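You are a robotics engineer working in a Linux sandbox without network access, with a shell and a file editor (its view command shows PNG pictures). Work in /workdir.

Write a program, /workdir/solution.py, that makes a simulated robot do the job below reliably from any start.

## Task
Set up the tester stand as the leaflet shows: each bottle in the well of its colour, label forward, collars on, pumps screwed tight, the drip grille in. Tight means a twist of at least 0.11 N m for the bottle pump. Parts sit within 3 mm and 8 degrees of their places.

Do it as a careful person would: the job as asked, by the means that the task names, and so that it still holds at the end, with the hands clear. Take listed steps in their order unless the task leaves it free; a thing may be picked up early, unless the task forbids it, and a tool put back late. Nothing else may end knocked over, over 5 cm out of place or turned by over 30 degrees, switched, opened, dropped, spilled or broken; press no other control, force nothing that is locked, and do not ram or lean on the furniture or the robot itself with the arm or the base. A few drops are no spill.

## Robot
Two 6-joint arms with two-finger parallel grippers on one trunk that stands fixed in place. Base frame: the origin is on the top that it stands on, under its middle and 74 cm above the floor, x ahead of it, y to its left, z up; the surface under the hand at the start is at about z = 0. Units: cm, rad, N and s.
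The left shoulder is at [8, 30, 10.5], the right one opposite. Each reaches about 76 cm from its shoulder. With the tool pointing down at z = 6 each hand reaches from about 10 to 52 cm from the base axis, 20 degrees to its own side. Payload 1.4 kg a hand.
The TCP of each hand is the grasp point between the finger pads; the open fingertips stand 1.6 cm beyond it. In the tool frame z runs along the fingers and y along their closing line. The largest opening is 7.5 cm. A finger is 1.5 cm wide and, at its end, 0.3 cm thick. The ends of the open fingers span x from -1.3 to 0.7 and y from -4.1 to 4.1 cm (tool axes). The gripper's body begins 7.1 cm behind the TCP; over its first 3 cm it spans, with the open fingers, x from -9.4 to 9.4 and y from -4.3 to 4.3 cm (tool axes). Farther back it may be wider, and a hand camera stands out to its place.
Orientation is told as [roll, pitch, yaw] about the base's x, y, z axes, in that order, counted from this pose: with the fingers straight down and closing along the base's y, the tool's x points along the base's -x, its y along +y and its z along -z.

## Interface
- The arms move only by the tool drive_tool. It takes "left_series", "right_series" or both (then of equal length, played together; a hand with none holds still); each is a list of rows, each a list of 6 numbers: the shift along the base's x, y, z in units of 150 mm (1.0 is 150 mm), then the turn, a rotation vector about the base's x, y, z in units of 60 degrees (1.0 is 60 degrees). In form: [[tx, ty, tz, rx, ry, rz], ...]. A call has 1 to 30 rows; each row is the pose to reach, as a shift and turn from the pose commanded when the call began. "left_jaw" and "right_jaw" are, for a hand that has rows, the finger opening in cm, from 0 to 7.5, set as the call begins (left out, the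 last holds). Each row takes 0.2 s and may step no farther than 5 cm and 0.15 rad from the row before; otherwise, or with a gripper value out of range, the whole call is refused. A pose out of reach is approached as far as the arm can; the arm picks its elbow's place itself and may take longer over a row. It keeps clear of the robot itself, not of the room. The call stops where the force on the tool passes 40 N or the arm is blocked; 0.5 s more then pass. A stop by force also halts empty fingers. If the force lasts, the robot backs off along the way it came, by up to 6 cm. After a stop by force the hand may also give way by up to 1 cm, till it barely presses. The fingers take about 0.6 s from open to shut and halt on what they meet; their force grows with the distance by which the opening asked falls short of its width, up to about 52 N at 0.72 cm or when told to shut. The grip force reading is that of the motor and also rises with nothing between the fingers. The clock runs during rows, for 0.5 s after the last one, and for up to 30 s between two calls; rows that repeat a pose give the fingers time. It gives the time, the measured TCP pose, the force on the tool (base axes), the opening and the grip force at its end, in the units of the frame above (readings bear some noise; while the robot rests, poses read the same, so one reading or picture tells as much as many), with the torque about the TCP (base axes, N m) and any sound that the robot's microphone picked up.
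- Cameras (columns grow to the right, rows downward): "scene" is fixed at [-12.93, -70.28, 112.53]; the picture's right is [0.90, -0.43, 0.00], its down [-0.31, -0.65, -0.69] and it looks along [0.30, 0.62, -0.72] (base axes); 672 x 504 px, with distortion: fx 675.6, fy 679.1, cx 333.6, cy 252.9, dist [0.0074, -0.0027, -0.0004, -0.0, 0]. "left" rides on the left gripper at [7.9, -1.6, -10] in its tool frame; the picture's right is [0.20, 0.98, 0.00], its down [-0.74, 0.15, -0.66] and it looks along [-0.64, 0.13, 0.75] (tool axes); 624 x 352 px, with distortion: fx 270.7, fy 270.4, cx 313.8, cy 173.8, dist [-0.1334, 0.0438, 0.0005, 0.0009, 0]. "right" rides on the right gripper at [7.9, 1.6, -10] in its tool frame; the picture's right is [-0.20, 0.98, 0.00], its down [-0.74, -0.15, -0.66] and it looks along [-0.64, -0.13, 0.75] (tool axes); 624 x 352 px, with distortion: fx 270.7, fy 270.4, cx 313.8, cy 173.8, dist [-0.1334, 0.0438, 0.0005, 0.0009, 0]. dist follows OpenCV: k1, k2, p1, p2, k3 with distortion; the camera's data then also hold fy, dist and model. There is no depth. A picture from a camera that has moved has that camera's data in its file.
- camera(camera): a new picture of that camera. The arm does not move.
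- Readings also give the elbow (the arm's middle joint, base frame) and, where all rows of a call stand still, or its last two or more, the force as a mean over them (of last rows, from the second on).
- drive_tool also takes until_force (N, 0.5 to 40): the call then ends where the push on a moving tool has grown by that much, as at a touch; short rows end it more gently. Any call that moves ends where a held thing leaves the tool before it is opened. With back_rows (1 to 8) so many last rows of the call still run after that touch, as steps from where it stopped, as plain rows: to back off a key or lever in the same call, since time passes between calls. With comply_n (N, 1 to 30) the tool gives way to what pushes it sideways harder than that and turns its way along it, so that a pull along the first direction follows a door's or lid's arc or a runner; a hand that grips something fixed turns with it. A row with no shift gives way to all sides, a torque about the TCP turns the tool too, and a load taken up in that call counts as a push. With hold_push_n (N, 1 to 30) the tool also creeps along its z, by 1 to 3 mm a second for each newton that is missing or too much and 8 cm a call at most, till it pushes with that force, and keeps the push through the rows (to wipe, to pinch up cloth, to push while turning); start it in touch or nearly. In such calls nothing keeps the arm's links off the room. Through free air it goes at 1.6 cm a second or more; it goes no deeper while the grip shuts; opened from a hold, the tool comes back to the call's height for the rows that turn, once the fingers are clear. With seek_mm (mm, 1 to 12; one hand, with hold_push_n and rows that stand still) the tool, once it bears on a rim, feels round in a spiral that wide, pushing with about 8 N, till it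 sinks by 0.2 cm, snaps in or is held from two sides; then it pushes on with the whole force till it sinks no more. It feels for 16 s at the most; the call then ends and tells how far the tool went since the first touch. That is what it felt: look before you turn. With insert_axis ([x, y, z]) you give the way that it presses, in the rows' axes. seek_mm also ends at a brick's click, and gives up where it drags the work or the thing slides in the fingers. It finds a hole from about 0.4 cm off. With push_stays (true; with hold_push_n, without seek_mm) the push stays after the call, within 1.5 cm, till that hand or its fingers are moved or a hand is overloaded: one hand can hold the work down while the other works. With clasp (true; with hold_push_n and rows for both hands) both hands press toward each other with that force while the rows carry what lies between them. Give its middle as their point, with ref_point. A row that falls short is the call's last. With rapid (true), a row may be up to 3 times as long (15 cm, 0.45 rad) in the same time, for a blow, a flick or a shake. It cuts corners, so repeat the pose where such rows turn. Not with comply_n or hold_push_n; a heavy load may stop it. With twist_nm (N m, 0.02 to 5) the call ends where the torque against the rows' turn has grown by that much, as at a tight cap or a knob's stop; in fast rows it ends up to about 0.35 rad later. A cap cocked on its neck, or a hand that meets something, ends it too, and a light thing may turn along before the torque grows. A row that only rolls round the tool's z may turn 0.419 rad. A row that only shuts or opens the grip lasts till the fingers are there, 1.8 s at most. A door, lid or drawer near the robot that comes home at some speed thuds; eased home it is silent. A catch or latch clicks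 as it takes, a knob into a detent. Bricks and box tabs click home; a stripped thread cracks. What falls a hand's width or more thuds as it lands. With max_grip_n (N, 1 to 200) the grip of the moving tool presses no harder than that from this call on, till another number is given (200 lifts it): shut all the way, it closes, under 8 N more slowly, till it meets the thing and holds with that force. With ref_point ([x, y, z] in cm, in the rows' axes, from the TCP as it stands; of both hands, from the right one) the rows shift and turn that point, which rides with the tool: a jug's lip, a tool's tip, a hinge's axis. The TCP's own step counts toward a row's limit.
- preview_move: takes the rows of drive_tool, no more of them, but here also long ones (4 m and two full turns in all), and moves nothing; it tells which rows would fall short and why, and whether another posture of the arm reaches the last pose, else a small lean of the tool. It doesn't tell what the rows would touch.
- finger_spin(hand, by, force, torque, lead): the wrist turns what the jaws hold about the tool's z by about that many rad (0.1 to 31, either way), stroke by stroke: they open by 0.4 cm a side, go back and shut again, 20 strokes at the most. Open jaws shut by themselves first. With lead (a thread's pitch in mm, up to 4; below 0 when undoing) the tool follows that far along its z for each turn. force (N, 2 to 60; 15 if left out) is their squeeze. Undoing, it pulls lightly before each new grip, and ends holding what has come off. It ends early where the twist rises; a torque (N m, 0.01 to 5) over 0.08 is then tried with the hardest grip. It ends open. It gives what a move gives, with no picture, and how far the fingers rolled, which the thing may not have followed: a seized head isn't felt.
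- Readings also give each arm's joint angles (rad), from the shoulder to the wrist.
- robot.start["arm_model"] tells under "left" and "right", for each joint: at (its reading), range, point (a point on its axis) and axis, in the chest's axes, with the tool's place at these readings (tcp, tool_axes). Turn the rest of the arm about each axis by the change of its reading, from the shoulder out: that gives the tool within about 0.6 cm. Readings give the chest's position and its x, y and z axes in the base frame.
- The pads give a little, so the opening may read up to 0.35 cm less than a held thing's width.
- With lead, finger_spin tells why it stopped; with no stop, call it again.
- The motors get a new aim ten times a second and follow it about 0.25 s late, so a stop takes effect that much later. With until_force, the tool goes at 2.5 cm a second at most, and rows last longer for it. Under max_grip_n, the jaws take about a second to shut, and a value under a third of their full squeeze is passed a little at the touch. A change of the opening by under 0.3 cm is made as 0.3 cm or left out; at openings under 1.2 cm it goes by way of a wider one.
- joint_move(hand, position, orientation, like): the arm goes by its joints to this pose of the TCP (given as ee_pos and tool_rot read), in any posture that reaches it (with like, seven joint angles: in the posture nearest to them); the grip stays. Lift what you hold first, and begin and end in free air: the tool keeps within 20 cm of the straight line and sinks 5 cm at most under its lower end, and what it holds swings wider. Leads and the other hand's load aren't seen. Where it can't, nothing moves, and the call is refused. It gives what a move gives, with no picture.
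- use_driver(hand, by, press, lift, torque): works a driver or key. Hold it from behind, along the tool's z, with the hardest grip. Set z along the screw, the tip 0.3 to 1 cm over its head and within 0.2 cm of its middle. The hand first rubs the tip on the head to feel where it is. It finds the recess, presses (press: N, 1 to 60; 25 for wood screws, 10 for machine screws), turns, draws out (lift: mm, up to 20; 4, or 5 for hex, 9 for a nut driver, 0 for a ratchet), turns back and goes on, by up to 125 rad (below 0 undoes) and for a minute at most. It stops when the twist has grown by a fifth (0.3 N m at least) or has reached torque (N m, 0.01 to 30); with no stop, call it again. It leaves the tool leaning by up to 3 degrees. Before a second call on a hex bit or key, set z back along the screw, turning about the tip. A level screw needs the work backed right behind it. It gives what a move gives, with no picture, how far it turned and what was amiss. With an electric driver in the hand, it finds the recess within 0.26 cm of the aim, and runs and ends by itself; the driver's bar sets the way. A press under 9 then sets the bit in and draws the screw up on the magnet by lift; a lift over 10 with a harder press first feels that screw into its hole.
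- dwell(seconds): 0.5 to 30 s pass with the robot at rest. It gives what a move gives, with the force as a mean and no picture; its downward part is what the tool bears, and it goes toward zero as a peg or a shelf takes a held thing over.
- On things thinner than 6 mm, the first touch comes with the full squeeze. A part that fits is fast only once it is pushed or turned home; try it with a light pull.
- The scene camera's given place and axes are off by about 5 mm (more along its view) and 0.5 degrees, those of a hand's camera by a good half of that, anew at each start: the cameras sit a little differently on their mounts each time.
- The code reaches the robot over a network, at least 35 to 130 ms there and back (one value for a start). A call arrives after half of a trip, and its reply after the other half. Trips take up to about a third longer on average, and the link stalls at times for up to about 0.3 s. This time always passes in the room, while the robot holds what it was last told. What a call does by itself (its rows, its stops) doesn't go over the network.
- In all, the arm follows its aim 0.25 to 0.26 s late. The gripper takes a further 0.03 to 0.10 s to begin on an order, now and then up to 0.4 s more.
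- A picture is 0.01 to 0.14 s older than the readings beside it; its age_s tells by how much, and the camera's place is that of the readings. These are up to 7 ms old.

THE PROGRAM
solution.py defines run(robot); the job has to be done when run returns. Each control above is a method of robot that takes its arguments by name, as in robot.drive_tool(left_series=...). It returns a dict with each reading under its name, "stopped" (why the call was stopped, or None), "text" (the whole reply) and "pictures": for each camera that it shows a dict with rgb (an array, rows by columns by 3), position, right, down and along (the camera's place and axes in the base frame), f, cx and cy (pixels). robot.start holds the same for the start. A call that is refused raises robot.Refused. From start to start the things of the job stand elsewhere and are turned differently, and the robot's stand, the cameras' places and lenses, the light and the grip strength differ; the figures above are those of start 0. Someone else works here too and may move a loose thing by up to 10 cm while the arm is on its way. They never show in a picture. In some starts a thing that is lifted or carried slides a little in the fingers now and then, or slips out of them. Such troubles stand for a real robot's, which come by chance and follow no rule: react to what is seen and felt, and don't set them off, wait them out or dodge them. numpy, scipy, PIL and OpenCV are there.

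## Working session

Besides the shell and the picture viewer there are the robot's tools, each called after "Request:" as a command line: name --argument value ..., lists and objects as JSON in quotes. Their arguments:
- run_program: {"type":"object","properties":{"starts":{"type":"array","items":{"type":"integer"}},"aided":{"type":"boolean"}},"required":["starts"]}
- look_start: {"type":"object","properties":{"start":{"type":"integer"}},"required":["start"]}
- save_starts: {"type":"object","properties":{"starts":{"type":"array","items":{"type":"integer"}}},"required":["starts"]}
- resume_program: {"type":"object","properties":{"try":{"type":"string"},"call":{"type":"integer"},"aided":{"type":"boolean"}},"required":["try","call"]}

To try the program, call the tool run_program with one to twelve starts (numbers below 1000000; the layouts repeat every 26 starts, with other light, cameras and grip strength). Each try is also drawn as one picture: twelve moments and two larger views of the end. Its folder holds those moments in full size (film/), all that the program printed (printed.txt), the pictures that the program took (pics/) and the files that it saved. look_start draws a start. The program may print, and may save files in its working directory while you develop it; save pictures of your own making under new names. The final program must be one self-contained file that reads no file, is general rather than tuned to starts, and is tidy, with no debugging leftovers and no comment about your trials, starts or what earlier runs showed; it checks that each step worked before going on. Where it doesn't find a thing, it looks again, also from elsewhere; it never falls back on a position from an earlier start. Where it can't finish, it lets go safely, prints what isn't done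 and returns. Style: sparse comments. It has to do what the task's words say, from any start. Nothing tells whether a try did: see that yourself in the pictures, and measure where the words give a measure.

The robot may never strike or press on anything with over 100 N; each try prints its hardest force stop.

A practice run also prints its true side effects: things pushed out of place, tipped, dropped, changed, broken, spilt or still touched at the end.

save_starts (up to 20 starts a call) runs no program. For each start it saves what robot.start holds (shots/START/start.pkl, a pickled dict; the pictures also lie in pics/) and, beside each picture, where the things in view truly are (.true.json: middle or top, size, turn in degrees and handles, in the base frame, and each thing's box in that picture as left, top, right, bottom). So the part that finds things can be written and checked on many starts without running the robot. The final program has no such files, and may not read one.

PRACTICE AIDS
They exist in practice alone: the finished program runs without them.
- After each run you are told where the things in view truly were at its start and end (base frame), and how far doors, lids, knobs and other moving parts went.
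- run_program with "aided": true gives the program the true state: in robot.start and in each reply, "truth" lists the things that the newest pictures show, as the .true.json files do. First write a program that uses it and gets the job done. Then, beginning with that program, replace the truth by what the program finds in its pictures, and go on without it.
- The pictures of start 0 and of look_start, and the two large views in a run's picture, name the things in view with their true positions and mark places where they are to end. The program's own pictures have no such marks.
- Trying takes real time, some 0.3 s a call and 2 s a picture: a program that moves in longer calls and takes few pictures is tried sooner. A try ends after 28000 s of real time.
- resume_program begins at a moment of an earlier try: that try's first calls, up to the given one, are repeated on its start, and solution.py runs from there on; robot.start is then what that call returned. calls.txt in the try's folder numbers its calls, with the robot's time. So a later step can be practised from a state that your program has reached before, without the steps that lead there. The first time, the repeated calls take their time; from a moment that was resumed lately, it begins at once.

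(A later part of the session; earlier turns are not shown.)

```bash
cd /workdir/dev; ls; mkdir -p bak42 && cp p?.py bak42/; wc -l p?.py; cat mk.sh; cat ed.py
```

```text
a1.py
a2.py
a3.py
a4.py
a4b.py
a5.py
a6.py
b1.py
b2.py
b3.py
b4.py
b5.py
b6.py
b7.py
b8.py
b9.py
ba0.py
bak19
bak20
bak21
bak23
bak30
bak34
bak35
bak41
bf.py
c1.py
c2.py
c3.py
c4.py
c5.py
c6.py
c7.py
c8.py
c9.py
cal.pkl
cal2.pkl
col.py
d1.py
d2.py
dr.py
dv.py
e1.py
e10.py
e11.py
e2.py
e3.py
e4.py
e5.py
e6.py
e7.py
e8.py
e9.py
ed.py
f1.py
f2.py
fix.pkl
g1.py
g2.py
g3.py
g4.py
g5.py
h1.py
h2.py
ins.py
k1.py
k2.py
kin0.py
lf.py
lf2.py
lib.py
m1.py
m2.py
m3.py
m4.py
m5.py
mk.sh
mont.py
n1.py
n2.py
n3.py
n4.py
o1.py
o2.py
p0.py
p1.py
p2.py
p3.py
p4.py
p5.py
p6.py
p7.py
p8.py
p9.py
pa.py
pb.py
pin.py
q.py
s1.py
s2.py
s3.py
sheet.py
sl.py
smoke.py
sp.py
sp2.py
st.py
stands.pkl
t1.py
t2.py
tb.py
tr.py
u.py
v.py
w1.py
w2.py
w3.py
x0.py
x1.py
   185 p0.py
   321 p1.py
   436 p2.py
   128 p3.py
   254 p4.py
   267 p5.py
   228 p6.py
   324 p7.py
   250 p8.py
   231 p9.py
   120 pa.py
   251 pb.py
  2995 total
#!/bin/sh
cd /workdir/dev; cat p[0-9a-c].py > ../solution.py; for f in "$@"; do echo >> ../solution.py; echo >> ../solution.py; cat $f >> ../solution.py; done; python -m py_compile ../solution.py; rm -rf ../__pycache__
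def sub(f,a,b,n=1):
    s=open(f).read(); assert a in s,(f,a); open(f,'w').write(s.replace(a,b) if n==0 else s.replace(a,b,n))
def between(f,a,b,new):
    s=open(f).read(); i=s.index(a); j=s.index(b,i) if b else len(s); open(f,'w').write(s[:i]+new+s[j:])
```

```bash
cd /workdir/dev; cat p6.py
```

```text
# ---------------------------------------------------------------- the robot in its room

def posture_pool(hand, count=2500):
    """Postures spread over the space above the table, with the tool between straight down and level."""
    random = np.random.default_rng(1)
    swing, out, z, turn = (random.uniform(*ends, 12 * count) for ends in ((-2.4, 2.4), (12, 62), (14, 36), (-2.1, 2.1)))
    swing *= np.where(np.arange(len(swing)) % 2, 1.0, 0.6)
    lean = np.c_[random.normal(0, 0.35, len(z)), -random.uniform(-0.45, 1.15, len(z)), 0 * z]
    tools = hinge(2, swing, BASES[hand] * (1, 1, 0)) @ pose(np.c_[out, 0 * z, z], rot(lean) @ leaning(turn, 0 * z))
    q, margin = inverse(BASES[hand], tools)
    return q[margin > 0.14][:count]


def has_flats(thing, grip):
    """Whether the pads lie on flat sides of the thing, not on a round part."""
    return isinstance(thing, Grille) or (isinstance(thing, Bottle) and point(inv(grip), PADS)[2] < Bottle.SHOULDER)


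def squeezed(thing, grip):
    """The thing's pose in the tool's frame once the pads have centred the part between them and squared it up."""
    part = min(thing.SOLIDS, key=lambda solid: distance_to(solid, point(inv(grip), PADS))).frame
    axes = (grip @ part)[:3, :3]
    closing = axes[1] * (1, 1, isinstance(thing, Grille))
    closing = closing * (np.abs(closing) == np.abs(closing).max()) if has_flats(thing, grip) else closing
    grip = turned(grip, np.cross(axes @ unit(closing), EY), PADS)
    return shifted(grip, -(grip @ part)[1, 3] * EY)


def slipped(tool, grip, swings, slides, asides=(0,)):
    """The grip after the thing has swung between the pads, and slid down and across them."""
    down = -tool[2, :3] * (1, 0, 1)
    return [shifted(turned(grip, swing * EY, PADS), slide * down + aside * np.cross(down, EY))
            for swing, slide, aside in grid(swings, slides, asides)]


def in_grip(thing, tool, grip, slide):
    """How a held thing may lie otherwise than thought: it slides along the pads, swings between them, spins."""
    place = tool @ grip
    arm = place[:3, 3] - point(tool, PADS)
    skew = 0.008 + 0.08 * slide * isinstance(thing, Pump)
    sizes = np.array([slide, 0.05, slide, skew, 0.25 * slide, skew])
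    spin = 0 if has_flats(thing, grip) or isinstance(thing, Collar) else 0.03 + 0.2 * slide
    ways = [np.r_[axis, 0, 0, 0] for axis in tool[:3, :3].T] + [np.r_[np.cross(axis, arm), axis] for axis in tool[:3, :3].T]
    ways = np.c_[np.array(ways).T * sizes, np.r_[0, 0, 0, spin * place[:3, 2]]]
    return ways @ ways.T


class Rig:
    """The arms and cameras, and what is known of the things round them."""

    def __init__(self, robot):
        self.robot, self.calibration = robot, Calibration()
        self.arms = {hand: Arm(robot, hand, self.calibration) for hand in HANDS}
        self.pools = {hand: posture_pool(hand) for hand in HANDS}
        self.stand, self.fixtures, self.things = None, [], []
        for camera, data in robot.start["pictures"].items():
            mount = Picture(data).given
            self.calibration.given[camera] = inv(self.arms[camera].shown) @ mount if camera in HANDS else mount

    def other(self, arm):
        return self.arms["right" if arm.hand == "left" else "left"]

    def standing(self, *without):
        held = [arm.load for arm in self.arms.values()]
        return [t for t in [self.stand] + self.fixtures + self.things if t and t not in held and t not in without]

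    def seated(self, kind):
        return [thing for thing in self.things if isinstance(thing, kind) and thing.seated]

    def loose(self, *without):
        return [thing for thing in self.standing(self.stand, *self.fixtures, *without) if not thing.seated]

    def gaps(self, thing, places, others):
        """How far the thing would be from the others at each place."""
        points = carry(places, thing.skin)
        return Room(None, others, []).gaps(np.concatenate([points, 0 * points[..., :1]], -1))

    def room(self, arm, *without, alone=False):
        other = self.other(arm)
        balls = [MAST, *FEET, np.array([(*other.base[:2], z, 7.5) for z in (3, 11)])]
        if not alone:
            balls.append(arm_balls(other.base, other.q, other.balls()[::2] + (0, 0, 0, 1.2)))
        all_bottles_known = sum(isinstance(thing, Bottle) and thing.merit > 1 for thing in self.things) == len(COLOURS)
        return Room(arm, self.standing(*without), balls, 0.0 if all_bottles_known or alone else 10.3)

    def covers(self, *without):
        held = [s for arm in self.arms.values() if arm.load and arm.load not in without
                for s in arm.load.solids(arm.tool @ arm.grip)]
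        return Covers([s for thing in self.standing(*without) if thing.sure for s in thing.solids()] + held)

    def develop(self, camera, data):
        picture, arm = Picture(data, camera), self.arms.get(camera)
        if arm:
            reading, _ = inverse(BASES[camera], picture.given @ inv(self.calibration.given[camera]))
            arm.reading = reading if np.abs(reading - arm.reading).max() < 0.02 else arm.reading
            picture.q, picture.width, picture.pose = arm.reading, arm.width, self.calibration.mount(camera)
            for cloud in finger_clouds(arm.width):
                picture.hide(cloud, 3)
            picture.hidden[296:] = picture.hidden[282:, 170:450] = 1
        picture.pose = self.calibration.camera(camera, picture.q)
        picture.hide_balls(MAST, 1)
        for each in self.arms.values():
            picture.hide(corners(block(5, 5, 0, 11, 5, flat(*each.base[:2]))), 1)
            balls = arm_balls(each.base, each.q, gripper_balls(each.hand, each.width)[-24:])
            picture.hide_balls(balls[:8] if each is arm else balls, 2)
            if each is not arm:
                for cloud in finger_clouds(each.width):
                    picture.hide(carry(each.tool, cloud), 4)
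        return picture

    def offset_of(self, bottle, picture, spread):
        """How far off its place a seated bottle's neck seems in the picture, going by the other seated parts too."""
        parts = [(part, self.covers(part)) for part in self.standing()
                 if part.seated and isinstance(part, (Bottle, Collar))
                 and picture.shows(picture.project(carry(part.pose, part.skin))).any()]
        neck = bottle.pose @ pose(10.5 * EZ)

        def draw(edges):
            for part, covers in parts:
                edges.include(part.draw, inv(neck) @ part.pose, 1.0 if part is bottle else 0.4,
                              lambda eye, points: ~covers.block(point(neck, eye), carry(neck, points)))

        best = None
        for start in shifted(neck, np.outer([0, 1, -1], 1.2 * spread * EZ)):
            fit = Fit(draw, start, [picture], np.repeat([spread, 0.005], 3), (9, 5, 3, 2, 2), neck)
            best = fit if best is None or fit.support > 1.05 * best.support else best
            if best.quality > 0.7:
                break
        return (best.pose - neck)[:3, 3] * (best.quality > 0.35 and best.support > 12)

    def look(self, camera, bottle=None):
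        """A new picture; where it shows the stand, or that seated bottle, it tells where camera and hand truly are."""
        picture, arm = self.develop(camera, self.robot.camera(camera=camera)["pictures"][camera]), self.arms.get(camera)
        placed = self.stand and self.calibration.see_stand(picture, self.stand.draw, self.covers(self.stand))
        if placed:
            shift, self.stand.pose = self.calibration.stand() @ inv(self.stand.pose), self.calibration.stand()
            for thing in self.standing(self.stand):
                thing.pose = shift @ thing.pose
        if arm:
            reckoned = picture.pose[:3, 3]
            picture.pose = picture.pose if placed else arm.error @ picture.pose
            if bottle:
                drift = picture.pose[:3, 3] - self.offset_of(bottle, picture, 0.15 if placed else 0.35) - reckoned
                picture.pose = pose(reckoned + unit(drift) * min(norm(drift), 0.8), picture.pose[:3, :3])
            picture.tool = picture.pose @ inv(self.calibration.mount(camera))
            arm.error = picture.tool @ inv(forward(arm.base, arm.q))
        return picture

    def see_load(self, arm, picture):
        """Finds how the held thing lies in the hand, where it may have slid or swung; tells whether it was seen there."""
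        thing, tool, covers = arm.load, picture.tool, self.covers(arm.load)
        thing.pose = tool @ arm.grip

        def fit(grip, slide, reaches):
            return Fit(thing.draw, tool @ grip, [picture], in_grip(thing, tool, grip, slide),
                       np.minimum(reaches, thing.FINEST), covers=covers)

        def worth(fit):
            """A pump that is tilted toward the camera looks much like one that is tilted away."""
            return fit.support - 50 * isinstance(thing, Pump) * angle_between(fit.pose[:3, 2], (tool @ arm.seized)[:3, 2])

        def search(starts):
            return max((fit(start, 0.35, (12, 7, 4, 3, 2)) for start in starts), key=worth)

        best, starts, tall = fit(arm.seized, 0.07, (4, 3, 2, 2)), [arm.seized], isinstance(thing, Bottle)
        if best.quality < 0.85 * arm.sharp:
            swing = min(0.45, 3 / norm(thing.skin).max())
            starts = slipped(tool, arm.seized, np.linspace(-swing, swing, 5), [0, 0.7, 1.5][:2 + tall])
            if isinstance(thing, Grille):
                starts = [squeezed(thing, inv(tool) @ align_grille(picture, tool @ start)) for start in starts[::2]]
        other = search(starts)
        if max(best.quality, other.quality) < 0.5 and best.share > 0.2 and not isinstance(thing, Grille):
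            starts = slipped(tool, arm.seized, np.arange(-4, 5) * 0.2, np.arange(6 if tall else 2) * 0.8, [-1.1, 0, 1.1])
            far = search(starts + ([] if tall else thing.variants(arm.seized)))
            other = far if far.quality > 0.55 and far.support > 22 else other
        moved = worth(other) > 1.1 * best.support + 2 and other.quality > 0.4
        if moved:
            best, grip = other, inv(tool) @ other.pose
            arm.seized = grip if isinstance(thing, Pump) else squeezed(thing, grip)
        seen = best.quality > 0.3 and best.support > 8
        if seen and moved and isinstance(thing, Grille):
            shift = pose((count_slots(picture, best.pose, covers) or 0) * EX)
            if abs(shift[0, 3]) < 3:
                best.pose, arm.seized = best.pose @ shift, arm.seized @ shift
        if seen:
            arm.grip, arm.sharp = inv(tool) @ best.pose, best.quality if moved else max(best.quality, 0.9 * arm.sharp)
        thing.pose = tool @ arm.grip
        return seen

    def go(self, arm, goal, jaw=None, upright=None):
        """Takes the arm to a posture, clear of everything, with the other arm out of the way."""
        self.park(self.other(arm))
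        self.steer(arm, goal, jaw, upright)

    def way_to(self, arm, goal, balls, upright=None):
        way = route(self.room(arm), arm.q, goal, balls, self.pools[arm.hand], 5 if arm.load else 13, upright)
        if way is None:
            raise HemmedIn(arm, "finds no free way")
        arm.error, arm.parked = np.eye(4), False
        return way

    def clear_fingers(self, arm, goal, jaw):
        """Goes as far toward the goal as it takes for the fingers to open or shut without touching anything."""
        room, swept = self.room(arm), np.concatenate([finger_balls(width) for width in np.linspace(arm.width, jaw, 5)[1:]])
        if room.gaps(moved_balls(arm.tool, swept)) < 0.8:
            way = self.way_to(arm, goal, arm.balls())
            path = np.concatenate([np.linspace(a, b, 16) for a, b in zip([arm.q, *way], way)])
            k = np.r_[room.gaps(moved_balls(forward(arm.base, path[:-1]), swept)) > 2, True].argmax()
            arm.glide([*way[:k // 16], path[k]])

    def steer(self, arm, goal, jaw=None, upright=None):
        balls = arm.balls()
        if jaw is not None and abs(jaw - arm.width) > 1:
            self.clear_fingers(arm, goal, jaw)
            balls = np.r_[finger_balls(jaw)[::2], balls]
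        arm.glide(self.way_to(arm, goal, balls, upright), jaw=jaw)

    def resting(self, arm, swing):
        outward = hinge(2, swing * np.sign(arm.base[1]), arm.base * (1, 1, 0))
        return arm.solve(outward @ pose((25, 0, 21), leaning([0], [0.3])[0]))[0]

    def park(self, arm):
        if not arm.parked:
            postures = np.array([self.resting(arm, swing) for swing in (0.8, 1.2, 0.4, 1.6)])
            self.steer(arm, postures[self.room(arm).clearance(postures, arm.balls()).round(1).argmax()])
            arm.parked = True
```

```bash
cd /workdir/dev; cat p7.py pb.py
```

```text
# ---------------------------------------------------------------- keeping track of the things

JITTER = np.diag(np.square([0.25, 0.25, 0.18, 0.012, 0.012, 0.02]))


class Lookout(Rig):
    """Finds the things, and finds them again when they have moved. A thing is sure once it was seen well from near."""

    def __init__(self, robot):
        super().__init__(robot)
        self.random, self.blanks = np.random.default_rng(0), {}
        self.tags = np.zeros((4, 4))
        self.firsts = [self.develop(hand, robot.start["pictures"][hand]) for hand in HANDS]
        self.cells, self.scanned, self.bare = np.zeros((0, 3)), np.zeros(0), 0.0

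    def of_kind(self, kind, colour=None):
        return [thing for thing in self.things if isinstance(thing, kind) and colour in (None, thing.colour)]

    def missing(self):
        wanted = [(Bottle, colour, 1) for colour in COLOURS] + [(Collar, None, 4), (Pump, None, 4), (Grille, None, 1)]
        return [(kind, colour) for kind, colour, count in wanted if sum(t.sure for t in self.of_kind(kind, colour)) < count]

    def on_table(self, points):
        """Whether points lie on the table round the stand, where an arm can get at them."""
        x, y, _ = carry(inv(self.stand.pose), points).T
        out = np.min([norm(points[:, :2] - base[:2]) for base in BASES.values()], 0)
        return (np.abs(x + 4) < 60) & (np.abs(y + 4) < 34) & (out > 7) & (out < 80) & (norm(points[:, :2]) > 6)

    def is_bare(self, points):
        """Whether the table itself has been seen all round under points."""
        bare = cv2.erode(cv2.morphologyEx(self.bare, cv2.MORPH_CLOSE, np.ones((5, 5))), np.ones((7, 7)))
        return sample(bare, (points[..., :2] - AREA[0])[..., ::-1]) > 0.7

    def floors(self, picture, uv, z):
        """The points seen at a pixel that are z above the table or above the stand's top."""
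        spots = [picture.on_level(uv, z + level)[0] for level in (0, Stand.TOP)]
        low, high = [(np.abs(point(inv(self.stand.pose), p)[:2]) < (Stand.LENGTH, Stand.DEPTH)).all() for p in spots]
        return spots[1:] if low else spots if high else spots[:1]

    def in_view(self, picture, thing):
        marks = carry(thing.pose, thing.skin)
        return np.mean(picture.shows(picture.project(marks)) & ~self.covers(thing).block(picture.pose[:3, 3], marks))

    def unexplained(self, picture, kind):
        mask = picture.hidden.copy()
        clouds = [corners(s) for t in self.standing() if t.sure and isinstance(t, (kind, Leaflet)) for s in t.solids()]
        clouds += [corners(s) for arm in self.arms.values() if arm.load for s in arm.load.solids(arm.tool @ arm.grip)]
        if kind in (Bottle, Collar):
            clouds.append(carry(self.stand.pose, grid([-15, 15], [-0.9, 0.2], [Stand.TOP])))
            if point(inv(self.stand.pose), picture.pose[:3, 3])[1] < -Stand.DEPTH:
                clouds.append(carry(self.stand.pose, grid([-16, 16], [-Stand.DEPTH], [0, Stand.TOP])))
        for cloud in clouds:
            picture.hide(cloud, 2, mask)
        return mask < 0.5

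    def candidates(self, picture, kind, colour):
        """Things of one kind, fitted to what is still unexplained in the picture."""
        covers = self.covers()
        for starts, spread in GUESSES[kind](picture, self.unexplained(picture, kind), colour, self.floors):
            thing = kind(starts[0], colour)
            if self.on_table(thing.centre[None])[0] and self.in_view(picture, thing) > 0.15:
                fit = fit_thing(thing, picture, starts, spread, 1.8 if kind is Bottle else 0.9, covers)
                thing.pose, thing.spread = fit.pose, fit.covariance
                thing.merit = fit.quality ** 2 * fit.share * thing.odds(fit.pose) * min(picture.scale(thing.centre), 14)
                if fit.quality > (0.2 if kind is Grille else 0.38) and fit.support > 6:
                    yield thing, fit

    def read_label(self, bottle, picture):
        """Tells whether the bottle turns out to stand the other way round."""
        evidence = min(bottle.label, 3.0) + label_evidence(picture, bottle, self.covers(bottle))
        bottle.pose, bottle.label = bottle.pose @ flat(0, 0, PI * (evidence < 0)), abs(evidence)
        return evidence < 0

    def judge(self, thing, fit, picture):
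        """Reads a bottle's label or a pump's spout, and tells whether the picture leaves no doubt about the thing."""
        scale = picture.scale(thing.centre)
        if isinstance(thing, Pump) and scale > 11 and fit.quality > 0.4:
            apart = [t for t in self.of_kind(Pump) if t.sure and norm(t.centre - thing.centre) > 2.5]
            turn = spout_turn(picture, thing.pose, apart)
            if abs(turn) > 0.35:
                other = Fit(thing.draw, thing.pose @ flat(0, 0, turn), [picture], thing.spread + JITTER, (3, 2, 2),
                            covers=self.covers(thing))
                if other.support * thing.odds(other.pose) > (fit.support + 5) * thing.odds(thing.pose):
                    thing.pose = other.pose
        if isinstance(thing, Bottle) and scale > 6.5 and fit.quality > 0.5:
            self.read_label(thing, picture)
        if isinstance(thing, Grille):
            return (fit.quality > 0.55 and fit.share > 0.4 and scale > 7
                    and count_slots(picture, thing.pose, self.covers(thing)) == 0)
        eased = 0.04 * min(len(thing.views), 3)
        return (fit.quality > 0.58 - eased and fit.share > 0.6 - 1.5 * eased and scale > 9 - 12 * eased
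                and (thing.ready or len(thing.views) > 2))

    def discover(self, picture, kind, colour):
        found = sorted(self.candidates(picture, kind, colour), key=lambda item: -item[0].merit)
        stale = [old for old in self.of_kind(kind, colour) if not old.sure]
        apart = {Grille: 15.0, Bottle: 5.0}.get(kind, 2.8)
        for thing, fit in found:
            rivals = [old for old in self.of_kind(kind, colour) if norm(old.centre - thing.centre) < apart]
            if any(old not in stale for old in rivals):
                continue
            stale = [old for old in stale if old not in rivals]
            for old in rivals:
                if isinstance(thing, Bottle) and old.pose[:3, 0] @ thing.pose[:3, 0] < 0:
                    thing.pose = thing.pose @ flat(0, 0, PI)
                thing.views, thing.tried = old.views, old.tried
                thing.failures, thing.stuck, thing.raked = old.failures, old.stuck, old.raked
                thing.label = old.label * (abs(old.pose[:3, 0] @ thing.pose[:3, 0]) > 0.85)
            thing.sure = self.judge(thing, fit, picture) and (kind, colour) in self.missing()
            if thing.sure or all(thing.merit > 0.8 * old.merit for old in rivals):
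                self.things = [old for old in self.things if old not in rivals] + [thing]
        for old in stale:
            if picture.camera != "scene" and picture.scale(old.centre) > 6 and self.in_view(picture, old) > 0.7:
                old.merit *= 0.3
        keep = (kind, colour) in self.missing()
        self.things = [t for t in self.things if t.sure or t not in self.of_kind(kind, colour) or (keep and t.merit > 0.15)]

    def refit(self, thing, picture, slack=1.0):
        """Fits a known thing anew; None where the picture shows too little of it."""
        if self.in_view(picture, thing) < 0.2:
            return None
        starts = [thing.pose] + ([align_grille(picture, thing.pose, 0.6)] if isinstance(thing, Grille) else [])
        fit = fit_thing(thing, picture, starts, thing.spread + slack ** 2 * JITTER, 0.5 + 0.3 * slack,
                        self.covers(thing), thing.pose)
        return fit if fit.share > 0.2 and fit.expected > 10 else None

    def check(self, thing, picture):
        """Follows a sure thing in a new picture; tells whether it was seen where it should be."""
        scale = picture.scale(thing.centre)
        if picture.camera == "scene":
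            fit = self.refit(thing, picture, 2.0) if self.calibration.count("scene") else None
        else:
            fit = self.refit(thing, picture) if scale > 7 else None
        if fit is None:
            return False
        if fit.quality > 0.42 and fit.strain < 5:
            if scale > 8 and picture.camera != "scene" and fit.share > 0.3:
                thing.pose, thing.spread = fit.pose, fit.covariance
                self.judge(thing, fit, picture)
            return True
        if fit.share > 0.5 and (scale > 9 or fit.quality < (0.03 if isinstance(thing, Grille) else 0.2)):
            self.doubt(thing)
        return False

    def doubt(self, thing):
        """The thing may have moved: it is looked for anew, beginning round its last place."""
        thing.sure, thing.seated, thing.merit, thing.label, thing.views = False, False, 1.5, 0.0, []
        self.scanned *= np.where(norm(self.cells - thing.centre) < 16, 0.0, 0.8)

    def notice(self, picture):
        """Brings all that is known up to date with a picture; gives the things that it confirms."""
        confirmed = [t for t in self.standing(self.stand, *self.fixtures)
                     if t.sure and not t.seated and self.check(t, picture)]
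        for kind, colour in self.missing():
            self.discover(picture, kind, colour)
        certain = [t for t in self.loose() if t.sure]
        self.things = [t for t in self.things if t.sure or self.gaps(t, t.pose[None], certain)[0] > -1]
        eye = picture.pose[:3, 3]
        seen = picture.shows(picture.project(self.cells)) & ~self.covers().block(eye, self.cells)
        sharpness = np.minimum(picture.scale(self.cells) * np.sqrt(np.abs(unit(eye - self.cells)[:, 2])) / 7, 1)
        self.scanned = np.maximum(self.scanned, seen * sharpness * (0.6 if picture.camera == "scene" else 1))
        xs, ys, uv = from_above(picture, 1.0, 0.0)
        hidden = self.covers().block(eye, grid(xs, ys, [0])).reshape(uv.shape[:2]) | ~picture.shows(uv)
        self.bare = np.maximum(self.bare, sample(picture.mask("table"), uv) * ~hidden, dtype=np.float32)
        if picture.camera != "scene":
            self.follow_fixtures(picture)
        return confirmed

    def follow_fixtures(self, picture):
        """The leaflet stands loose; the rack is bolted down, but seems a little off where the arm is."""
        leaflet, rack = self.fixtures[:2]
        if picture.scale(leaflet.centre) > 5:
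            fit = fit_thing(leaflet, picture, [leaflet.pose], leaflet.spread + JITTER * 0.2,
                            1.8 + leaflet.spread[0, 0] / 2, self.covers(leaflet))
            if fit.quality > 0.45 and fit.support > 15:
                leaflet.pose, leaflet.spread = flat(*fit.pose[:2, 3], yaw_of(fit.pose)), fit.covariance + JITTER * 0.5
        rack.pose = self.stand.pose @ Rack.BESIDE_STAND
        if picture.scale(rack.centre) > 9:
            fit = fit_thing(rack, picture, [rack.pose], rack.SPREAD, 1.0, self.covers(rack))
            if fit.quality > 0.55 and fit.support > 25 and fit.strain < 3.5:
                rack.pose = fit.pose

    def best_view(self, arms, points, gain, avoid=()):
        """The arm and posture whose picture gains most; gain(scales, directions) rates each point from each posture."""
        options = []
        for arm in arms:
            pool, blank = self.pools[arm.hand], self.blanks[arm.hand]
            pool = pool[self.random.random(len(pool)) < min(1.0, 150 / len(points) + 0.2)]
            cameras = forward(arm.base, pool) @ self.calibration.mount(arm.hand)
            local = carry(inv(cameras), points)
            scales = blank.focal[0] / norm(local) * blank.shows(blank.lens(local))
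            directions = unit(cameras[:, None, :3, 3] - points)
            effort = 1 + travel(arm.q, pool) / 45 + 0.25 * (not self.other(arm).parked)
            for q in avoid:
                effort *= 1 + 3 * np.exp(-0.5 * (norm(pool - q) / 0.7) ** 2)
            gains = gain(scales, directions) / effort[:, None]
            best = np.argsort(-gains.sum(1))[:90]
            best = best[self.room(arm).clearance(pool[best], arm.balls(7.5)) > 2.3][:25]
            options += [(gains[k], cameras[k, :3, 3], arm, pool[k]) for k in best]
        covers = Covers([s for t in self.standing() if t.sure and not isinstance(t, Collar) for s in t.solids()])
        worth = [gains[~covers.block(eye, points)].sum() for gains, eye, _, _ in options]
        if not options or max(worth) <= 0:
            raise Trouble("no free place to look from")
        return options[int(np.argmax(worth))][2:]

    def look_for(self, kinds):
        """One more picture, from where it helps most with unsure things of these kinds and with unseen table."""
        lacking = [(kind, colour) for kind, colour in self.missing() if kind in kinds]
        unsure = [t for t in self.things if not t.sure and (type(t), t.colour) in lacking]
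        unsure = sorted(unsure, key=lambda t: -t.merit * 0.6 ** len(t.views))[:14]
        marks = [carry(t.pose, t.skin[np.linspace(0, len(t.skin) - 1, 6).astype(int)] * 1.15) + 0.4 * EZ for t in unsure]
        if self.scanned.mean() > 0.85:
            self.scanned *= 0.4

        def gain(scales, directions):
            gains = np.zeros(scales.shape)
            for k, thing in enumerate(unsure):
                own = slice(6 * k, 6 * k + 6)
                way = directions[:, own].mean(1)
                appeal = min(thing.merit, 2.0) * 0.6 ** len(thing.views) * (0.3 + (scales[:, own] > 0).mean(1) ** 3)
                for earlier in thing.views:
                    appeal = appeal * np.minimum(0.15 + angle_between(way, earlier), 1)
                if isinstance(thing, Bottle):
                    appeal = appeal * (0.3 + np.minimum(1.4 * np.abs(way @ thing.pose[:3, 1]), 0.7))
                if isinstance(thing, Grille):
                    appeal = appeal * np.clip(2 * way @ thing.pose[:3, 2], 0.05, 1)
                gains[:, own] = appeal[:, None] * np.clip((scales[:, own] - 5) / 6, 0, 1) ** 2
            rest = slice(6 * len(unsure), None)
            sharpness = np.minimum(scales[:, rest] * np.sqrt(np.abs(directions[:, rest, 2])) / 7, 1)
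            gains[:, rest] = 0.06 * np.maximum(sharpness - self.scanned, 0) * (1.2 - self.scanned)
            return gains

        arm, q = self.best_view(self.arms.values(), np.concatenate(marks + [self.cells]), gain)
        self.go(arm, q, 7.5)
        picture = self.look(arm.hand)
        for thing in unsure:
            if picture.scale(thing.centre) > 6 and picture.shows(picture.project(thing.centre)):
                thing.views.append(unit(picture.pose[:3, 3] - thing.centre))
        self.notice(picture)

    def search(self, *kinds, pictures=30):
        """Looks round until all things of these kinds are sure."""
        for _ in range(pictures):
            if not any(kind in kinds for kind, _ in self.missing()):
                return True
            self.look_for(kinds)
        return False

    def find_stand(self):
        """Goes by the scene camera, the arms swung out of its view; where the stand stays hidden, by the hands' own."""
< truncated lines 253-275 >
... self.tags += [(sample(picture.mask(colour), uv) * picture.shows(uv)).mean(1) for colour in COLOURS]
        order = max(itertools.permutations(range(4)), key=lambda order: self.tags[order, range(4)].sum())
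        if (self.tags[order, range(4)] > 0.6 * self.tags.sum(0) + 0.2).sum() >= 3:
            self.stand.colours = [COLOURS[k] for k in order]

    def get_bearings(self):
        """Finds the stand and what is round it, and learns how the cameras sit on the hands."""
        self.find_stand()
        for hand, first in zip(HANDS, self.firsts):
            blank = self.blanks[hand] = self.develop(hand, self.robot.camera(camera=hand)["pictures"][hand])
            self.calibration.see_fingers(hand, [first, blank])
            blank.hidden, blank.pose = np.zeros_like(blank.hidden), self.calibration.mount(hand)
            blank.hidden[:8], blank.hidden[290:], blank.hidden[:, :10], blank.hidden[:, -10:] = 1, 1, 1, 1
            for cloud in finger_clouds(7.5):
                blank.hide(cloud, 8)
        cells = grid(*(np.arange(*ends, 3.5) for ends in AREA.T), [1.2])
        scene, at = self.look("scene"), self.stand.pose
        leaflet, rack = Leaflet(at), Rack(at @ Rack.BESIDE_STAND)
        starts = [at @ flat(x, y, 0.03) for x in np.arange(-14, 23, 4) for y in (27, 30, 33)]
        leaflet.pose = fit_thing(leaflet, scene, starts, (3, 2, 0.1, 0.003, 0.003, 0.08), 3).pose
        wall = Wall(at @ flat(0, max((inv(at) @ leaflet.pose)[1, 3], 30) + 11))
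        self.fixtures = [leaflet, rack, wall, Cartons(at @ Cartons.BESIDE_STAND)]
        for fixture in self.fixtures:
            fixture.sure = True
        inside = np.min([distance_to(s, cells) for t in self.fixtures for s in t.solids()], 0) < 0.5
        cells[distance_to(self.stand.solids()[0], cells) < 0, 2] += Stand.TOP
        self.cells = cells[self.on_table(cells) & ~inside]
        self.scanned = np.zeros(len(self.cells))
        self.notice(scene)

    def calibrate_both(self):
        for arm in sorted(self.arms.values(), key=lambda arm: norm(arm.base - self.stand.pose[:3, 3])):
            self.calibrate(arm)
        if "tag" in self.stand.colours or min(map(self.calibration.count, HANDS)) < 2:
            raise Trouble("the stand and the colours of its wells can't be made out")

    def calibrate(self, arm):
        marks = np.r_[Stand.TAGS, Stand.TAGS, grid([-16, 16], [-6, 6], [Stand.TOP])] + 0.3 * EZ
        visited = []
        while len(visited) < 8 and (self.calibration.count(arm.hand) < 4 or "tag" in self.stand.colours):
            _, q = self.best_view([arm], carry(self.stand.pose, marks), lambda scales, directions: np.minimum(scales, 11)
                                  * np.minimum(directions[..., 2], 0.7), visited)
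            visited.append(q)
            self.go(arm, q, 7.5)
            picture = self.look(arm.hand)
            if self.calibration.count(arm.hand):
                self.notice(picture)
                self.read_tags(picture)
            if len(visited) == 2:
                self.notice(self.look("scene"))


# ---------------------------------------------------------------- the job

ORDER = Grille, Bottle, Collar, Pump
COUNTS = {Grille: 1, Bottle: 4, Collar: 4, Pump: 4}
PATIENCE = 40


class Job(Fitter):
    subject = None

    def bottle_under(self, place):
        return min(self.seated(Bottle), key=lambda bottle: norm((bottle.pose - place)[:2, 3]))

    def seats(self, thing):
        """The thing's places in the finished stand that are still empty."""
        if isinstance(thing, Grille):
            places = hinge(2, np.array([0, PI]), Stand.TROUGH)
        elif isinstance(thing, Bottle):
            places = pose(Stand.WELLS[[self.stand.colours.index(thing.colour)]])
        else:
            taken = [point(inv(self.stand.pose), other.centre) for other in self.seated(type(thing))]
            height = Pump.REST if isinstance(thing, Pump) else Bottle.SHOULDER
            places = np.concatenate([hinge(2, np.arange(24) * PI / 12, well + height * EZ)
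                                     for well in Stand.WELLS if all(abs(other[0] - well[0]) > 3 for other in taken)])
        return self.stand.pose @ places

    def due(self):
        """The kind of thing that the leaflet wants next."""
        return next((kind for kind in ORDER if len(self.seated(kind)) < COUNTS[kind]), None)

    def move_for(self, thing):
        return self.plan(thing, self.seats(thing), aside=not (thing.ready and isinstance(thing, self.due())))

    def in_the_way(self, thing):
        """The loose things that hinder the move that there would be without them."""
        everything, others = self.things, self.loose(thing)
        self.things = [other for other in everything if other not in others]
        try:
            move = self.move_for(thing)
        finally:
            self.things = everything
        places = np.r_[[thing.pose], self.seats(thing)[::6] if isinstance(thing, self.due()) else [thing.pose]]
        thing.hindered = True
        near = [other for other in others if self.gaps(thing, places, [other]).min() < 0.4]
        return near + (self.brushed(move, 1.5) if move else [])

    def choose(self):
        """The cheapest move for a thing that is due, else for a thing that is in its way."""
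        things = [thing for thing in self.loose() if isinstance(thing, self.due()) and thing.sure]
        tried, cramped = list(things), []
        while things:
            moves = sorted(filter(None, map(self.move_for, things)), key=lambda move: move.cost)
            for move in moves:
                if not (move.thing.stuck and self.brushed(move, 0.8)):
                    return move
            cramped += moves
            hindering = [other for thing in things for other in self.in_the_way(thing)]
            things = [other for other in self.loose(*tried) if other.sure and other in hindering]
            tried += things
        if cramped:
            return cramped[0]
        for thing in tried:
            thing.failures, thing.stuck = thing.failures + 1, thing.stuck + 1
            if thing.stuck % 3 == 0:
                thing.tried = []
                self.doubt(thing)
        return None

    def in_seat(self, thing, picture):
        """Whether the picture shows the thing in the seat that its pose names, and where it is; None if it isn't seen."""
        seat, covers = thing.pose, self.covers(thing)
        starts = [align_grille(picture, seat) if isinstance(thing, Grille) else seat]
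        if not isinstance(thing, Grille):
            starts += [nudged(seat, np.r_[0, 0, thing.GATES[-1].entry, tilt]) for tilt in circle(0.15, 0, 4)]
        fits = [fit_thing(thing, picture, [start], (0.4, 0.4, 0.5, 0.1, 0.1, 0.1), 0.6, covers, start) for start in starts]
        fit = max(fits, key=lambda fit: fit.support * (1.15 if fit is fits[0] else 1))
        marks = thing.skin[thing.skin[:, 2] >= 0]
        off = carry(fit.pose, marks) - carry(levelled(seat, fit.pose) if isinstance(thing, (Collar, Pump)) else seat, marks)
        if fit.quality < thing.FAINT or fit.support < 6:
            return None, seat
        return bool(np.abs(off[:, 2]).max() < thing.PROUD and norm(off[:, :2].mean(0)) < thing.ASTRAY), fit.pose

    def confirm(self, thing, picture=None):
        """Tells whether the thing is in its seat, looking from elsewhere too in doubt; else notes where it is."""
        bottle = self.bottle_under(thing.pose) if isinstance(thing, (Collar, Pump)) else None
        marks = carry(thing.pose, thing.skin[thing.skin[:, 2] >= 0][::3] * 1.2) + 0.4 * EZ
        thing.seated, visited, found = True, [], []
        for _ in range(3):
            if picture is None:
                arm, q = self.best_view(self.arms.values(), marks, lambda scales, _: np.minimum(scales, 14) ** 2, visited)
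                visited.append(q)
                self.go(arm, q, 7.5)
                picture = self.look(arm.hand, bottle)
            seated, place = self.in_seat(thing, picture)
            if seated and isinstance(thing, Pump):
                turn = spout_turn(picture, place, set(self.of_kind(Pump)) - {thing})
                thing.pose = levelled(thing.pose, place @ flat(0, 0, turn))
            if seated:
                return True
            picture = None
            found += [place] * (seated is not None)
            if len(found) == 2:
                break
        if found:
            thing.pose, thing.seated = found[-1], False
        else:
            self.doubt(thing)
        return False

    def deliver(self, thing):
        arm = self.holder(thing)
        move = self.move_for(thing) if arm.setbacks < 3 else None
        move = move or self.plan(thing, self.seats(thing), aside=True)
        if arm.setbacks > (20 if move else 12):
            return self.set_down(arm)
        if not move:
            raise Trouble(f"there is no place for the {thing} as it is held")
        on_bottle = move.final and isinstance(thing, (Collar, Pump))
        bottle = self.bottle_under(self.stand.pose @ move.target) if on_bottle else None
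        picture = self.put(move, bottle)
        if not move.final:
            if thing not in self.notice(picture) or not thing.ready:
                self.doubt(thing)
        elif not self.confirm(thing, picture):
            raise Trouble(f"the {thing} is not in its seat")

    def undone(self):
        counts = {f"{kind.__name__.lower()}(s) not in place": COUNTS[kind] - len(self.seated(kind)) for kind in ORDER}
        counts["pump(s) not tight"] = sum(not pump.tight for pump in self.seated(Pump))
        return {what: count for what, count in counts.items() if count}

    def step(self):
        """Puts down the thing that is held, or screws down a pump, or takes the next thing."""
        self.subject = next((arm.load for arm in self.arms.values() if arm.load), None)
        if self.subject:
            return self.deliver(self.subject)
        self.subject = next((pump for pump in self.seated(Pump) if not pump.tight), None)
        if self.subject:
            return self.screw(self.subject, self.bottle_under(self.subject.pose))
        due = self.due()
        if any(kind in (Bottle, due) for kind, _ in self.missing()):
            self.park_both()
            self.notice(self.look("scene"))
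            self.search(Bottle, due, pictures=6)
        move = self.choose()
        if move:
            self.subject = move.thing
            return self.pick(move)
        self.subject = next((t for t in self.loose() if isinstance(t, due) and t.sure and t.remote), None)
        if self.subject:
            return self.rake(self.subject)
        self.look_again()
        raise Trouble(f"no {due.__name__.lower()} can be taken")

    def park_both(self):
        for arm in sorted(self.arms.values(), key=lambda arm: arm.parked):
            self.park(arm)

    def look_again(self):
        """Looks for what is missing, in the empty seats too; where no picture is clear, the likeliest find counts."""
        kind = self.due()
        for thing in self.things:
            thing.merit *= 1 if thing.sure else 0.4
        self.search(*ORDER, pictures=8)
        for thing in sorted(self.of_kind(kind), key=lambda thing: -thing.merit):
            thing.sure = thing.sure or (thing.merit > 2.5 and (kind, thing.colour) in self.missing())
        for colour in [colour for other, colour in self.missing() if other is kind]:
            for place in self.seats(kind(np.eye(4), colour))[::24]:
                thing = kind(place, colour)
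                if (kind, colour) in self.missing() and self.confirm(thing):
                    thing.sure, thing.merit = True, 10.0
                    self.things.append(thing)

    def regain(self, arm):
        """The load has slipped: what still hangs in the fingers is to be put down near by, what is gone looked for."""
        thing, pads = arm.load, point(arm.tool, PADS)
        if arm.width < 0.6 or (isinstance(thing, Bottle) and pads[2] < Bottle.MOUTH + 1):
            thing.pose = flat(*pads[:2]) @ thing.rests()[0]
            self.doubt(thing)
            return self.release(arm, 7.5)
        if isinstance(thing, Bottle) and arm.width < 2.5:
            arm.grip = arm.seized = inv(arm.tool) @ flat(*pads[:2], yaw_of(arm.tool @ arm.grip), pads[2] - 10.6)
        arm.span, arm.sharp, arm.setbacks = arm.width, 1.0, arm.setbacks + 3
        self.see_load(arm, self.look(arm.hand))

    def recover(self, trouble):
        """Takes note of what went wrong, and of what has left the fingers."""
        if self.subject:
            self.subject.failures += 1
            if self.subject.failures % 4 == 0 and self.subject in self.loose():
                self.doubt(self.subject)
        for arm in self.arms.values():
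            arm.setbacks += 1
            if arm.load and abs(arm.width - arm.span) > min(0.25, 0.5 * arm.span):
                self.regain(arm)
        if isinstance(trouble, HemmedIn):
            self.edge_away(trouble.arm)

    def attempt(self, action, tries=1):
        """Tells whether the action went through, at one of so many tries."""
        mishaps = Trouble, ValueError, self.robot.Refused
        for _ in range(tries):
            try:
                action()
                return True
            except mishaps as trouble:
                print(trouble)
                with contextlib.suppress(*mishaps):
                    self.recover(trouble)
        return False

    def work(self):
        """Goes on step by step for as long as the job gets nearer to its end."""
        fewest, patience = math.inf, PATIENCE
        while self.undone() and patience:
            self.attempt(self.step)
            left = sum(self.undone().values()) + COUNTS[Pump] - len(self.seated(Pump))
            fewest, patience = min(left, fewest), PATIENCE if left < fewest else patience - 1

    def review(self):
        """The grille is the one part that nothing holds down."""
        for grille in self.seated(Grille):
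            self.confirm(grille)

    def finish(self):
        """Puts down what is still held, takes both hands clear and has a last look at the bottles."""
        for arm in self.arms.values():
            if arm.load:
                arm.setbacks += 3
                self.deliver(arm.load)
        self.park_both()
        picture = self.look("scene")
        for bottle in self.seated(Bottle):
            self.check(bottle, picture)


def run(robot):
    job = Job(robot)
    if job.attempt(job.get_bearings, 2) and job.attempt(job.calibrate_both, 4):
        job.attempt(lambda: job.search(*ORDER), 3)
        job.work()
        if not job.undone():
            job.attempt(job.review, 2)
            job.work()
        job.attempt(job.finish, 10)
    for what, count in job.undone().items():
        print(f"Not done: {count} {what}")
    if not job.undone():
        print("The tester stand is set up.")
```

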